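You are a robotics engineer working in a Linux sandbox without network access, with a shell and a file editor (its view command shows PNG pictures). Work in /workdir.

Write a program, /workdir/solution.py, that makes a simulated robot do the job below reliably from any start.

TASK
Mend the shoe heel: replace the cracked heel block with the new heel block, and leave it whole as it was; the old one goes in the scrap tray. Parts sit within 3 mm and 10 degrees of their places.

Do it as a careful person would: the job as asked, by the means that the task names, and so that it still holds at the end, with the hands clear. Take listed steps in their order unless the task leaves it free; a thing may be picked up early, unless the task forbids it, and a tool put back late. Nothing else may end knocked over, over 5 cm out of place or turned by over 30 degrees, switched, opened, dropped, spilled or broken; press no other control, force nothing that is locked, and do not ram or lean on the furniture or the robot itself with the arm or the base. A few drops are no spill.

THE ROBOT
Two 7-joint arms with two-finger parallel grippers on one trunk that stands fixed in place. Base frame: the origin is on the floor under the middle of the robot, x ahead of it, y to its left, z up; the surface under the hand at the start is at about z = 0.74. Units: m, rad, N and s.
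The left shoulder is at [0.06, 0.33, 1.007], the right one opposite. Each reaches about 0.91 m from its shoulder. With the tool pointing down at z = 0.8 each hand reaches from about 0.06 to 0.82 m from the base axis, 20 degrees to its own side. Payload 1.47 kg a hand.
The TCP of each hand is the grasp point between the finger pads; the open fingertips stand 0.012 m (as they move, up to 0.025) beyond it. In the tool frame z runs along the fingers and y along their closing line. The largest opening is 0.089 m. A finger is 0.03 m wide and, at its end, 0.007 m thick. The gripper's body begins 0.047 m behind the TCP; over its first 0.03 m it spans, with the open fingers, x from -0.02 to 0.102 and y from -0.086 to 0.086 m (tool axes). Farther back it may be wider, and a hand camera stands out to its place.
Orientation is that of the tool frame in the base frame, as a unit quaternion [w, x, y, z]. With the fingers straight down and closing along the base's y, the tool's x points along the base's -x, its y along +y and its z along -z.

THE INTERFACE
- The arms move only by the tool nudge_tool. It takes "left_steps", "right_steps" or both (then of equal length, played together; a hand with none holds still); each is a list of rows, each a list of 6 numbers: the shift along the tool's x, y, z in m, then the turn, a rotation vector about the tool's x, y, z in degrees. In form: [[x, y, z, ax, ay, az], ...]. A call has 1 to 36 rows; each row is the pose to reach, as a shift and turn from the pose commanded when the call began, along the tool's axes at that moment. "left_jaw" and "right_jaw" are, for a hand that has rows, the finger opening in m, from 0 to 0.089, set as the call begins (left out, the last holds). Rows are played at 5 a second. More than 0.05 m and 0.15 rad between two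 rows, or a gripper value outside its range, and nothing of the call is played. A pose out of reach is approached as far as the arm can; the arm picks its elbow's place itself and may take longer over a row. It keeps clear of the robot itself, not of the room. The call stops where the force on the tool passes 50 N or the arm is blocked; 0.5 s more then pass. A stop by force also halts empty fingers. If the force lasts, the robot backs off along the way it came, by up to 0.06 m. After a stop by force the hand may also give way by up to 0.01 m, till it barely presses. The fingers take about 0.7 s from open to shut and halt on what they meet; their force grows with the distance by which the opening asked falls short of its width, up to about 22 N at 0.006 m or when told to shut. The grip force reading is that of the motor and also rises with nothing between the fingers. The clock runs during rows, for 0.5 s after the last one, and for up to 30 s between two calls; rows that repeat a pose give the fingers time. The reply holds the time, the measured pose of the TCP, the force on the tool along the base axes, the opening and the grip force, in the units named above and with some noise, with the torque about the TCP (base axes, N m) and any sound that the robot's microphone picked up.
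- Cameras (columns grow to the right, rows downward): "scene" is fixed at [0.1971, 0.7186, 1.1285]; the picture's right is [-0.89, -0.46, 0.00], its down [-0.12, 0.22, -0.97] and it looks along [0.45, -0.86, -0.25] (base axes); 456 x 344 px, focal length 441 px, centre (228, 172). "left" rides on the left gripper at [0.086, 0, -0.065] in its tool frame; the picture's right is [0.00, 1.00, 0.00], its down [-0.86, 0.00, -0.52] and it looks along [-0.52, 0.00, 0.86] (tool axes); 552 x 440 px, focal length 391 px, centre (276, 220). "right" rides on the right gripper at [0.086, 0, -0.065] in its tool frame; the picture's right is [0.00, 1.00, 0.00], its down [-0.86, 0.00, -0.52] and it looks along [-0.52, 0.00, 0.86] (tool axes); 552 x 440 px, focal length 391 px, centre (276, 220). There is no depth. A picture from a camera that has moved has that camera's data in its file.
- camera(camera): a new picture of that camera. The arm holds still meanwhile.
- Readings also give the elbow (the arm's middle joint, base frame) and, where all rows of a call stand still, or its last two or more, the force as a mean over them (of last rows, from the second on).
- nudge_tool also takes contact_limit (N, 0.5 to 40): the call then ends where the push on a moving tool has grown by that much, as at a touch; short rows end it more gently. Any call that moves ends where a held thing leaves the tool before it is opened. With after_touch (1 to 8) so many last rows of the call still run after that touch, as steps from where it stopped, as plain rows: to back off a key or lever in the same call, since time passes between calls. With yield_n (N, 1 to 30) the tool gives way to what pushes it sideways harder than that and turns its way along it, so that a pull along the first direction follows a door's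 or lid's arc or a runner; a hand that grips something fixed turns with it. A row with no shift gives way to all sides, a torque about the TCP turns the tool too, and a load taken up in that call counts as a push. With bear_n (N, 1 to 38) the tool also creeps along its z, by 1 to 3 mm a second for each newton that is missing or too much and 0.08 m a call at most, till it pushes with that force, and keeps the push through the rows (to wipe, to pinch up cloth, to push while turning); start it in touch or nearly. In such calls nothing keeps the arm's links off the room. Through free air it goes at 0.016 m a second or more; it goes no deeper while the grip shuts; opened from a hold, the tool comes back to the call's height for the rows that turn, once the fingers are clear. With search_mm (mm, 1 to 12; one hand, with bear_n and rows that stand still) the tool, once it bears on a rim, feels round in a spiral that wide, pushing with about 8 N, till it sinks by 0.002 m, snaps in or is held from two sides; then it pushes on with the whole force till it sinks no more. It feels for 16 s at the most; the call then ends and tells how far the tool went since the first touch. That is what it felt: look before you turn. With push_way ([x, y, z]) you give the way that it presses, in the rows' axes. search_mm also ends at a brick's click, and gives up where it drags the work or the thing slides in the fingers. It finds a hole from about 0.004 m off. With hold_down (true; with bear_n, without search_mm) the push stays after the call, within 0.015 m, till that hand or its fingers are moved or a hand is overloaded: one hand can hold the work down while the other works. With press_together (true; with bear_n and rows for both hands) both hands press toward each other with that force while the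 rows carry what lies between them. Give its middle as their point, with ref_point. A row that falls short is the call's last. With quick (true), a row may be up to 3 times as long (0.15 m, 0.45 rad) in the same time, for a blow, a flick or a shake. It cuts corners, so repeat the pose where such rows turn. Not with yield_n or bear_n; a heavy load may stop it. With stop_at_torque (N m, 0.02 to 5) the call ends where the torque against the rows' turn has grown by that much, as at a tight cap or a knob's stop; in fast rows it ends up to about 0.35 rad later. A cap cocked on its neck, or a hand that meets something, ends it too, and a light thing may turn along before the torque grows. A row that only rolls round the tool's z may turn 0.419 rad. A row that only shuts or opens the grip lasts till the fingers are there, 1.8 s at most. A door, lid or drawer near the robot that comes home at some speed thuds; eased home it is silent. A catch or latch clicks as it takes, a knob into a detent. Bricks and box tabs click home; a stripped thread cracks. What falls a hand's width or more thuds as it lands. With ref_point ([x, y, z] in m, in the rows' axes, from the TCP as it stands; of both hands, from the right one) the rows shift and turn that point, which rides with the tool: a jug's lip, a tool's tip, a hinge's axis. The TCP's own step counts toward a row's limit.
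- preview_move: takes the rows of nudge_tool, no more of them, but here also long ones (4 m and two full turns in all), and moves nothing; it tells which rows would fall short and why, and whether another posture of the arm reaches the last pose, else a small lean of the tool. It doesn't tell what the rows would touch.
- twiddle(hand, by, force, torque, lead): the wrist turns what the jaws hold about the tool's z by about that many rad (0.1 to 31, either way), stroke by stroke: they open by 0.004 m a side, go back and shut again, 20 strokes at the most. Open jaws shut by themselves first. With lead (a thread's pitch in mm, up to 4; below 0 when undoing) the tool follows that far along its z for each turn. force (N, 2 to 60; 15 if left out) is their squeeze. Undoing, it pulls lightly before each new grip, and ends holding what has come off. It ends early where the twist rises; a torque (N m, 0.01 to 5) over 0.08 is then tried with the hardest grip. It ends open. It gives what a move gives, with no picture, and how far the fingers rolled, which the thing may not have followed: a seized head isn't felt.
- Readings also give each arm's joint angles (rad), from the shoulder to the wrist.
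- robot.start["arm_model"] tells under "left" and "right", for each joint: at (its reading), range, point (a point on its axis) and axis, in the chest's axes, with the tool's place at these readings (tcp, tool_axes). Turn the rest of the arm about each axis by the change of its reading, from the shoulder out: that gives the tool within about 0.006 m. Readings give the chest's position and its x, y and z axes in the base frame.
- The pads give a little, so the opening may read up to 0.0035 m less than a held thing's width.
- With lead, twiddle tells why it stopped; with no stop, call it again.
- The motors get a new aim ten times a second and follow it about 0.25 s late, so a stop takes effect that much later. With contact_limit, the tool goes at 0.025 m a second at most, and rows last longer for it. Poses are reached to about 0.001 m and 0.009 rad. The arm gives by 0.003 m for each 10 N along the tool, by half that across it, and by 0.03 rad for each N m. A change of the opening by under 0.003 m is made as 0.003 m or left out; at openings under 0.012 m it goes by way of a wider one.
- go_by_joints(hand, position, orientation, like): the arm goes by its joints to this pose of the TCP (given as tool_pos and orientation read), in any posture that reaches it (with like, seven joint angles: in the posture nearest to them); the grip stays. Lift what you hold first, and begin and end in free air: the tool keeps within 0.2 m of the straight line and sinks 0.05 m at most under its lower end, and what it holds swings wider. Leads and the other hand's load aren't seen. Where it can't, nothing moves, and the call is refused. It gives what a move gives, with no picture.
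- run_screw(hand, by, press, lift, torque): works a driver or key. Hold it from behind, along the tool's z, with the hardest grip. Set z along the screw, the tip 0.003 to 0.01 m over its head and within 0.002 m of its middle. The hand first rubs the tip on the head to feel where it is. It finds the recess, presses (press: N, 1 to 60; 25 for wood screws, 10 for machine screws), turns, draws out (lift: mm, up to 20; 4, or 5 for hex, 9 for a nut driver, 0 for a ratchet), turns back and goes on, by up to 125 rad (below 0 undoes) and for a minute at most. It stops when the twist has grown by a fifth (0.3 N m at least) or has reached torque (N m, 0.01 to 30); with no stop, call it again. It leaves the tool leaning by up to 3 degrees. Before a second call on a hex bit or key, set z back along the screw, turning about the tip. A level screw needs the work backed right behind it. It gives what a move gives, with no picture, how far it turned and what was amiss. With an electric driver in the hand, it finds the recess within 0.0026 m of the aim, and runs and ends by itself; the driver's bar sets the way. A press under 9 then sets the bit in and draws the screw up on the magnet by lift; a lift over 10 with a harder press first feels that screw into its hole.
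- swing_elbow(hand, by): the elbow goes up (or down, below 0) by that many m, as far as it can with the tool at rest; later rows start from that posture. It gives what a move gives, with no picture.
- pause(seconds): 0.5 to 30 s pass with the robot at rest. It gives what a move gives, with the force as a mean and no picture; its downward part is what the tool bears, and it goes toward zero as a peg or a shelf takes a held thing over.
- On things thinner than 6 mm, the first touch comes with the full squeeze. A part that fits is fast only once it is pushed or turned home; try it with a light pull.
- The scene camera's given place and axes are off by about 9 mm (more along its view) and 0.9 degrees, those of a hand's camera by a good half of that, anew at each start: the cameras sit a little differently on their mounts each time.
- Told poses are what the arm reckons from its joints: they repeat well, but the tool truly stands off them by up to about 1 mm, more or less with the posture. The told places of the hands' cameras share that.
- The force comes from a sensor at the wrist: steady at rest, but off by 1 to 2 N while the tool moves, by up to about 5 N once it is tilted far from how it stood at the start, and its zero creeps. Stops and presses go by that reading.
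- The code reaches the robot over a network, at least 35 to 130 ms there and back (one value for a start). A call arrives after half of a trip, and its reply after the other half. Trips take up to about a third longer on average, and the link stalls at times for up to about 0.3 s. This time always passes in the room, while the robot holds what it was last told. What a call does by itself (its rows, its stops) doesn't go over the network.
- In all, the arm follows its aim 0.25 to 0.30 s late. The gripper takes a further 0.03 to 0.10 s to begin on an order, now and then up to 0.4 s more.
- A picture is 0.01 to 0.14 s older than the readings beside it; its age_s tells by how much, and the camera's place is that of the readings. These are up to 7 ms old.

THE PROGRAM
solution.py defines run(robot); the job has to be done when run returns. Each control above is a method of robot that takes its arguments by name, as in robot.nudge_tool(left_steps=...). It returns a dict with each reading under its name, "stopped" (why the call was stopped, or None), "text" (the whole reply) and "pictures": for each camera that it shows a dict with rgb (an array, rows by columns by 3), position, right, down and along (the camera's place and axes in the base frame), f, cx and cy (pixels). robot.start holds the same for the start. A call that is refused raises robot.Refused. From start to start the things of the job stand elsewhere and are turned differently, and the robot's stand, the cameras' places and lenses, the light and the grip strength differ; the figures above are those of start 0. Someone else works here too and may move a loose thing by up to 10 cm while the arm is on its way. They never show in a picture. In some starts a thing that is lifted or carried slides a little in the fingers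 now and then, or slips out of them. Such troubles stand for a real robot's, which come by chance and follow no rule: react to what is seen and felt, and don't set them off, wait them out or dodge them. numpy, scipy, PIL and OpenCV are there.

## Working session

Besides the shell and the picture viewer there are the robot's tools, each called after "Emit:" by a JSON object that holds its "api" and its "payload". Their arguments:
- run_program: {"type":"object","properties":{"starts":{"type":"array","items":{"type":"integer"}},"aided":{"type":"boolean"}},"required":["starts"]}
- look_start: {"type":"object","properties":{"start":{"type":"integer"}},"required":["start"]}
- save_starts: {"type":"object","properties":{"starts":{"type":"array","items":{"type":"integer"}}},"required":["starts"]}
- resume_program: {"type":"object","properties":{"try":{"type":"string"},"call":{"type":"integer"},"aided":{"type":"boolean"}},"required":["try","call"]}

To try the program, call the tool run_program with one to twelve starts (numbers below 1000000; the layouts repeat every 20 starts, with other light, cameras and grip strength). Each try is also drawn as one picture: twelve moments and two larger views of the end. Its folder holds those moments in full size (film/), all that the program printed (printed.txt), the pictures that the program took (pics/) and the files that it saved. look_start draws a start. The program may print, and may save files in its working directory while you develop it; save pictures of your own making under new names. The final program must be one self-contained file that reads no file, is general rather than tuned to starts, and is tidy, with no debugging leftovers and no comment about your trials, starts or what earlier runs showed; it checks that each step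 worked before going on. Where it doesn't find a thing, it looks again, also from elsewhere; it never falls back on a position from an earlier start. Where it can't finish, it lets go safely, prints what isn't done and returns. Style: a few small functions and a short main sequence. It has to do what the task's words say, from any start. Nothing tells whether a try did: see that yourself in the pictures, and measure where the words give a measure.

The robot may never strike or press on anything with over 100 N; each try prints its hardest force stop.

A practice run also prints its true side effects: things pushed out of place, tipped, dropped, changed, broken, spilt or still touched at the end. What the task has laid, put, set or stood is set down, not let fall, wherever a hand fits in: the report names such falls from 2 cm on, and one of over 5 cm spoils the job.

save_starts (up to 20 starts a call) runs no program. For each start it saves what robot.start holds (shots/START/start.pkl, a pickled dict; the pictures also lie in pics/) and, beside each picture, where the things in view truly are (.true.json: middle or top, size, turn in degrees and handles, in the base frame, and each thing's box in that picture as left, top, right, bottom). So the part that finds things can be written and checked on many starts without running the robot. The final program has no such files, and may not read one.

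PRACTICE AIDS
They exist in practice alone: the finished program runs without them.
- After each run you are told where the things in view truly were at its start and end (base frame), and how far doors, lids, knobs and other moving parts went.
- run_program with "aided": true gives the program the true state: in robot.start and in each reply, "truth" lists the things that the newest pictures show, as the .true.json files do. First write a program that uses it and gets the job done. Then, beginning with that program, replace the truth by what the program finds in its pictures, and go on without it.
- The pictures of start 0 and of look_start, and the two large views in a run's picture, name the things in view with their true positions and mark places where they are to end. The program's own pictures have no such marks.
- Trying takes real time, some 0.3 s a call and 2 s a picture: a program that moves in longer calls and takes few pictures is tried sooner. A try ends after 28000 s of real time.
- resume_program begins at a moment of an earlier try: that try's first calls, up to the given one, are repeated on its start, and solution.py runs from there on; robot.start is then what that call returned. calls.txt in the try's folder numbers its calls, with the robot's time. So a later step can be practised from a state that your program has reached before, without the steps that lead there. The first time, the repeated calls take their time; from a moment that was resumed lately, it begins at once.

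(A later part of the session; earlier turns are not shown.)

Emit:
{"api": "run_program", "payload": {"starts": [230,231,232,233,234,235,236,237,238,239]}}

```text
start 230: the program ran to its end; ended at 256 s after 131 calls; force stops 0; side effects: none; picture: runs/044_start230/film.png
truly, at the start (base frame, m): upturned shoe middle [0.583, 0.006, 0.823], turned -108.0 degrees; heel lift middle [0.61, 0.086, 0.847], turned -108.0 degrees; new heel block middle [0.536, -0.229, 0.764], turned 17.0 degrees; heel band middle [0.61, 0.086, 0.88], turned -108.0 degrees; rubber heel tip middle [0.61, 0.086, 0.891], turned -108.0 degrees; cracked heel block middle [0.61, 0.086, 0.863], turned -108.0 degrees; scrap tray top [0.61, 0.252, 0.756], turned -94.0 degrees; scrap tray middle [0.61, 0.252, 0.764], turned -94.0 degrees; heel work board middle [0.614, 0.051, 0.746], turned -94.0 degrees
truly, at the end (base frame, m): upturned shoe middle [0.584, 0.006, 0.823], turned -108.0 degrees; heel lift middle [0.61, 0.086, 0.847], turned -108.0 degrees; new heel block middle [0.61, 0.085, 0.863], turned -109.0 degrees; heel band middle [0.61, 0.085, 0.88], turned -109.0 degrees; rubber heel tip middle [0.61, 0.086, 0.891], turned -109.0 degrees; cracked heel block middle [0.613, 0.252, 0.768], turned -4.0 degrees; scrap tray top [0.61, 0.252, 0.756], turned -94.0 degrees
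The heel is mended.

start 231: the program ran to its end; ended at 282 s after 157 calls; force stops 0; side effects: none; picture: runs/044_start231/film.png
truly, at the start (base frame, m): upturned shoe middle [0.646, 0.046, 0.823], turned -92.0 degrees; heel lift middle [0.649, 0.13, 0.847], turned -92.0 degrees; new heel block middle [0.622, -0.216, 0.76], turned 30.0 degrees; heel band middle [0.649, 0.13, 0.88], turned -92.0 degrees; rubber heel tip middle [0.649, 0.13, 0.891], turned -92.0 degrees; cracked heel block middle [0.649, 0.13, 0.863], turned -92.0 degrees; scrap tray top [0.515, -0.007, 0.755], turned -77.0 degrees; scrap tray middle [0.513, -0.007, 0.764], turned -77.0 degrees; heel work board middle [0.634, 0.108, 0.746], turned -88.0 degrees
truly, at the end (base frame, m): upturned shoe middle [0.646, 0.046, 0.823], turned -92.0 degrees; heel lift middle [0.649, 0.13, 0.847], turned -92.0 degrees; new heel block middle [0.649, 0.13, 0.863], turned -92.0 degrees; heel band middle [0.649, 0.13, 0.88], turned -92.0 degrees; rubber heel tip middle [0.649, 0.13, 0.891], turned -91.0 degrees; cracked heel block middle [0.499, -0.011, 0.765], turned 13.0 degrees; scrap tray top [0.514, -0.007, 0.755], turned -77.0 degrees
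Trying again: the new heel block has moved.
The heel is mended.

start 232: the program ran to its end; ended at 217 s after 118 calls; force stops 0; side effects: none; picture: runs/044_start232/film.png
truly, at the start (base frame, m): upturned shoe middle [0.522, -0.037, 0.823], turned -72.0 degrees; heel lift middle [0.496, 0.043, 0.847], turned -72.0 degrees; new heel block middle [0.432, -0.278, 0.758], turned 45.0 degrees; heel band middle [0.496, 0.043, 0.88], turned -72.0 degrees; rubber heel tip middle [0.496, 0.043, 0.891], turned -72.0 degrees; cracked heel block middle [0.496, 0.043, 0.863], turned -72.0 degrees; scrap tray top [0.5, 0.26, 0.756], turned -90.0 degrees; heel work board middle [0.52, 0.06, 0.746], turned -90.0 degrees; scrap tray middle [0.5, 0.26, 0.764], turned -90.0 degrees
truly, at the end (base frame, m): upturned shoe middle [0.522, -0.037, 0.823], turned -72.0 degrees; heel lift middle [0.496, 0.043, 0.847], turned -72.0 degrees; new heel block middle [0.496, 0.043, 0.863], turned -72.0 degrees; heel band middle [0.496, 0.043, 0.88], turned -70.0 degrees; rubber heel tip middle [0.496, 0.043, 0.891], turned -70.0 degrees; cracked heel block middle [0.503, 0.26, 0.768], turned 0.0 degrees; scrap tray top [0.5, 0.26, 0.756], turned -90.0 degrees
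The heel is mended.

start 233: the program ran to its end; ended at 224 s after 120 calls; force stops 0; side effects: none; picture: runs/044_start233/film.png
truly, at the start (base frame, m): upturned shoe middle [0.546, -0.044, 0.823], turned -78.0 degrees; heel lift middle [0.529, 0.039, 0.847], turned -78.0 degrees; new heel block middle [0.447, -0.265, 0.76], turned 168.0 degrees; heel band middle [0.529, 0.039, 0.88], turned -78.0 degrees; rubber heel tip middle [0.529, 0.039, 0.891], turned -78.0 degrees; cracked heel block middle [0.529, 0.039, 0.863], turned -78.0 degrees; scrap tray top [0.506, 0.257, 0.756], turned -92.0 degrees; scrap tray middle [0.506, 0.257, 0.764], turned -92.0 degrees; heel work board middle [0.52, 0.057, 0.746], turned -92.0 degrees
truly, at the end (base frame, m): upturned shoe middle [0.546, -0.044, 0.823], turned -78.0 degrees; heel lift middle [0.529, 0.039, 0.847], turned -78.0 degrees; new heel block middle [0.528, 0.039, 0.863], turned -78.0 degrees; heel band middle [0.529, 0.039, 0.88], turned -78.0 degrees; rubber heel tip middle [0.529, 0.039, 0.891], turned -79.0 degrees; cracked heel block middle [0.507, 0.256, 0.768], turned -1.0 degrees; scrap tray top [0.506, 0.257, 0.756], turned -92.0 degrees
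The heel is mended.

start 234: the program ran to its end; ended at 225 s after 118 calls; force stops 0; side effects: none; picture: runs/044_start234/film.png
truly, at the start (base frame, m): upturned shoe middle [0.521, -0.073, 0.823], turned -59.0 degrees; heel lift middle [0.478, -0.001, 0.847], turned -59.0 degrees; new heel block middle [0.483, -0.371, 0.759], turned 102.0 degrees; heel band middle [0.478, -0.001, 0.88], turned -59.0 degrees; rubber heel tip middle [0.478, -0.001, 0.891], turned -59.0 degrees; cracked heel block middle [0.478, -0.001, 0.863], turned -59.0 degrees; scrap tray top [0.461, 0.161, 0.756], turned -86.0 degrees; scrap tray middle [0.461, 0.161, 0.764], turned -86.0 degrees; heel work board middle [0.494, -0.037, 0.746], turned -86.0 degrees; heel leaflet middle [0.775, 0.13, 0.873], turned -87.0 degrees
truly, at the end (base frame, m): upturned shoe middle [0.521, -0.073, 0.823], turned -59.0 degrees; heel lift middle [0.478, -0.001, 0.847], turned -59.0 degrees; new heel block middle [0.478, -0.001, 0.863], turned -58.0 degrees; heel band middle [0.478, -0.001, 0.88], turned -59.0 degrees; rubber heel tip middle [0.478, -0.001, 0.891], turned -59.0 degrees; cracked heel block middle [0.461, 0.161, 0.768], turned 4.0 degrees; scrap tray top [0.461, 0.161, 0.756], turned -86.0 degrees
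The heel is mended.

start 235: the program ran to its end; ended at 279 s after 144 calls; force stops 0; side effects: none; picture: runs/044_start235/film.png
truly, at the start (base frame, m): upturned shoe middle [0.566, 0.044, 0.823], turned -110.0 degrees; heel lift middle [0.595, 0.124, 0.847], turned -110.0 degrees; new heel block middle [0.533, -0.182, 0.759], turned 103.0 degrees; heel band middle [0.595, 0.124, 0.88], turned -110.0 degrees; rubber heel tip middle [0.595, 0.124, 0.891], turned -110.0 degrees; cracked heel block middle [0.595, 0.124, 0.863], turned -110.0 degrees; scrap tray top [0.534, 0.347, 0.756], turned -86.0 degrees; scrap tray middle [0.534, 0.347, 0.764], turned -86.0 degrees
truly, at the end (base frame, m): upturned shoe middle [0.567, 0.044, 0.823], turned -110.0 degrees; heel lift middle [0.595, 0.124, 0.847], turned -110.0 degrees; new heel block middle [0.595, 0.123, 0.863], turned -109.0 degrees; heel band middle [0.595, 0.123, 0.88], turned -110.0 degrees; rubber heel tip middle [0.595, 0.124, 0.891], turned -109.0 degrees; cracked heel block middle [0.537, 0.347, 0.768], turned 4.0 degrees; scrap tray top [0.534, 0.347, 0.756], turned -86.0 degrees; scrap tray middle [0.534, 0.347, 0.764], turned -86.0 degrees
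Trying again: the fingers didn't get down round the rubber heel tip.
The heel is mended.

start 236: the program ran to its end; ended at 240 s after 127 calls; force stops 0; side effects: none; picture: runs/044_start236/film.png
truly, at the start (base frame, m): upturned shoe middle [0.692, -0.052, 0.823], turned -50.0 degrees; heel lift middle [0.637, 0.012, 0.847], turned -50.0 degrees; new heel block middle [0.583, -0.23, 0.764], turned 82.0 degrees; heel band middle [0.637, 0.012, 0.88], turned -50.0 degrees; rubber heel tip middle [0.637, 0.012, 0.891], turned -50.0 degrees; cracked heel block middle [0.637, 0.012, 0.863], turned -50.0 degrees; scrap tray top [0.652, 0.243, 0.756], turned -88.0 degrees; scrap tray middle [0.652, 0.243, 0.764], turned -88.0 degrees; heel work board middle [0.678, 0.044, 0.746], turned -88.0 degrees
truly, at the end (base frame, m): upturned shoe middle [0.692, -0.052, 0.823], turned -50.0 degrees; heel lift middle [0.638, 0.012, 0.847], turned -50.0 degrees; new heel block middle [0.638, 0.012, 0.863], turned -50.0 degrees; heel band middle [0.638, 0.012, 0.88], turned -50.0 degrees; rubber heel tip middle [0.637, 0.012, 0.891], turned -49.0 degrees; cracked heel block middle [0.655, 0.243, 0.768], turned 2.0 degrees; scrap tray top [0.652, 0.243, 0.756], turned -88.0 degrees
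Trying again: the heel band has moved.
The heel is mended.

start 237: the program ran to its end; ended at 224 s after 117 calls; force stops 0; side effects: none; picture: runs/044_start237/film.png
truly, at the start (base frame, m): upturned shoe middle [0.632, -0.099, 0.823], turned -96.0 degrees; heel lift middle [0.641, -0.015, 0.847], turned -96.0 degrees; new heel block middle [0.517, -0.344, 0.764], turned 90.0 degrees; heel band middle [0.641, -0.015, 0.88], turned -96.0 degrees; rubber heel tip middle [0.641, -0.015, 0.891], turned -96.0 degrees; cracked heel block middle [0.641, -0.015, 0.863], turned -96.0 degrees; scrap tray top [0.494, 0.002, 0.756], turned -95.0 degrees; scrap tray middle [0.494, 0.002, 0.764], turned -95.0 degrees; heel work board middle [0.6, -0.053, 0.746], turned -88.0 degrees
truly, at the end (base frame, m): upturned shoe middle [0.632, -0.098, 0.823], turned -96.0 degrees; heel lift middle [0.641, -0.014, 0.847], turned -97.0 degrees; new heel block middle [0.641, -0.014, 0.863], turned -97.0 degrees; heel band middle [0.641, -0.014, 0.88], turned -97.0 degrees; rubber heel tip middle [0.641, -0.015, 0.891], turned -98.0 degrees; cracked heel block middle [0.495, 0.002, 0.768], turned 175.0 degrees; scrap tray top [0.494, 0.002, 0.756], turned -95.0 degrees
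The heel is mended.

start 238: the program ran to its end; ended at 249 s after 133 calls; force stops 0; side effects: none; picture: runs/044_start238/film.png
truly, at the start (base frame, m): upturned shoe middle [0.648, 0.092, 0.823], turned -83.0 degrees; heel lift middle [0.638, 0.176, 0.847], turned -83.0 degrees; new heel block middle [0.646, -0.249, 0.761], turned 18.0 degrees; heel band middle [0.638, 0.176, 0.88], turned -83.0 degrees; rubber heel tip middle [0.638, 0.176, 0.891], turned -83.0 degrees; cracked heel block middle [0.638, 0.176, 0.863], turned -83.0 degrees; scrap tray top [0.57, 0.268, 0.756], turned -84.0 degrees; scrap tray middle [0.57, 0.268, 0.764], turned -84.0 degrees; heel work board middle [0.611, 0.071, 0.746], turned -84.0 degrees
truly, at the end (base frame, m): upturned shoe middle [0.648, 0.092, 0.823], turned -83.0 degrees; heel lift middle [0.638, 0.176, 0.847], turned -83.0 degrees; new heel block middle [0.638, 0.176, 0.863], turned -83.0 degrees; heel band middle [0.638, 0.177, 0.88], turned -84.0 degrees; rubber heel tip middle [0.638, 0.176, 0.891], turned -83.0 degrees; cracked heel block middle [0.568, 0.267, 0.768], turned 6.0 degrees; scrap tray top [0.571, 0.268, 0.756], turned -84.0 degrees
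The heel is mended.

start 239: the program ran to its end; ended at 259 s after 137 calls; force stops 0; side effects: none; picture: runs/044_start239/film.png
truly, at the start (base frame, m): upturned shoe middle [0.536, 0.048, 0.823], turned -75.0 degrees; heel lift middle [0.515, 0.129, 0.847], turned -75.0 degrees; new heel block middle [0.423, -0.203, 0.761], turned -97.0 degrees; heel band middle [0.515, 0.129, 0.88], turned -75.0 degrees; rubber heel tip middle [0.515, 0.129, 0.891], turned -75.0 degrees; cracked heel block middle [0.515, 0.129, 0.863], turned -75.0 degrees; scrap tray top [0.503, 0.32, 0.756], turned -89.0 degrees; scrap tray middle [0.503, 0.32, 0.764], turned -89.0 degrees; heel work board middle [0.527, 0.121, 0.746], turned -89.0 degrees
truly, at the end (base frame, m): upturned shoe middle [0.536, 0.048, 0.823], turned -75.0 degrees; heel lift middle [0.515, 0.129, 0.847], turned -75.0 degrees; new heel block middle [0.515, 0.13, 0.863], turned -75.0 degrees; heel band middle [0.515, 0.129, 0.88], turned -75.0 degrees; rubber heel tip middle [0.515, 0.129, 0.891], turned -74.0 degrees; cracked heel block middle [0.505, 0.32, 0.768], turned 1.0 degrees; scrap tray top [0.503, 0.32, 0.756], turned -89.0 degrees; scrap tray middle [0.503, 0.32, 0.764], turned -89.0 degrees
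Trying again: the heel band has moved.
Trying again: the heel band slipped out of the fingers.
The heel is mended.
```

View /workdir/runs/044_start239/film.png

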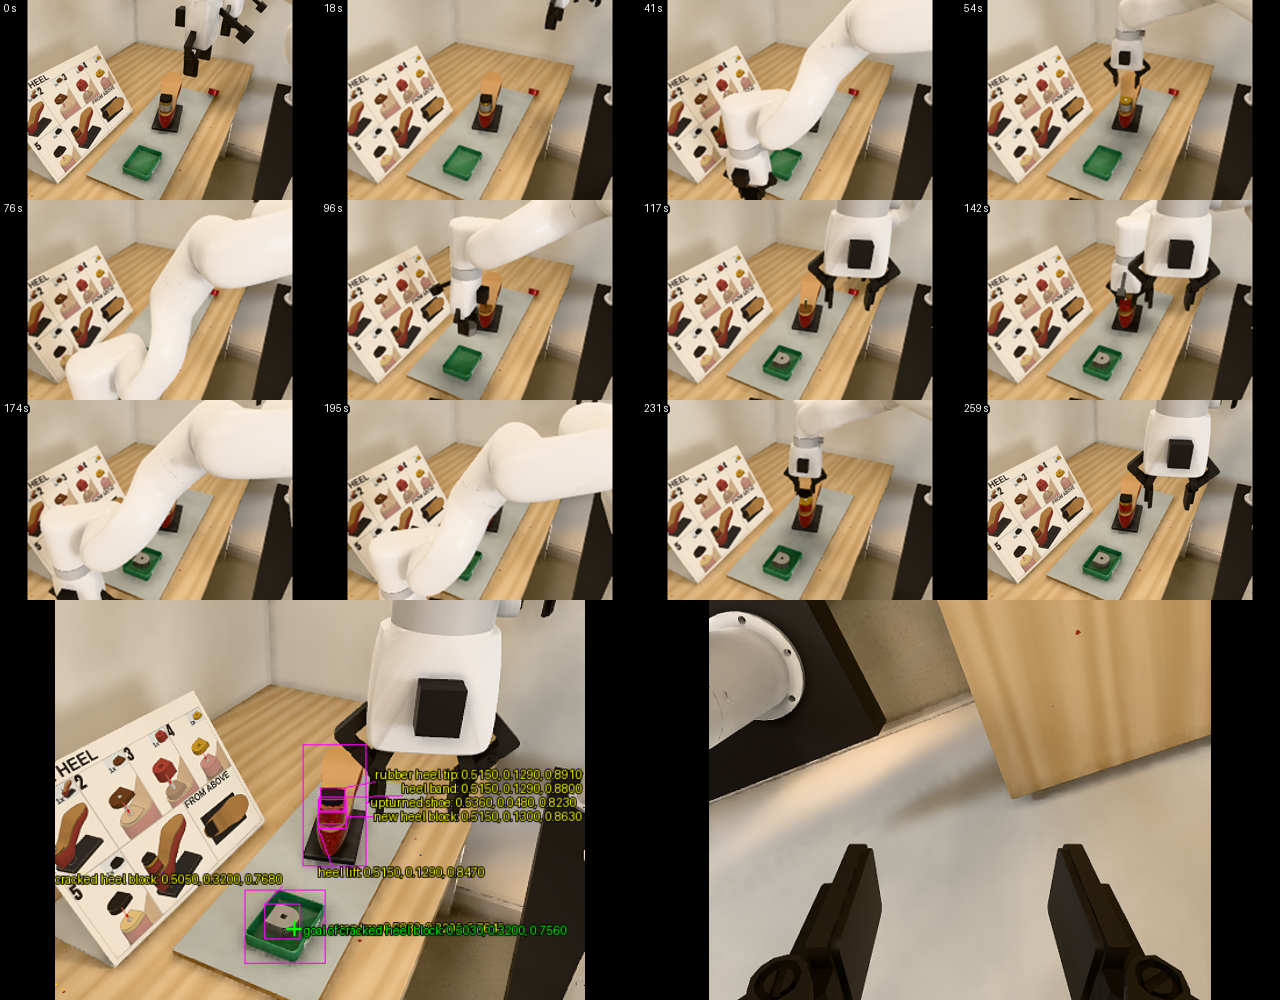

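```bash
cd /workdir && cmp solution.py runs/044_start239/solution.py && echo "same as tried" && grep -c "open(\|pickle\|truth" solution.py
```

```text
same as tried
0
```

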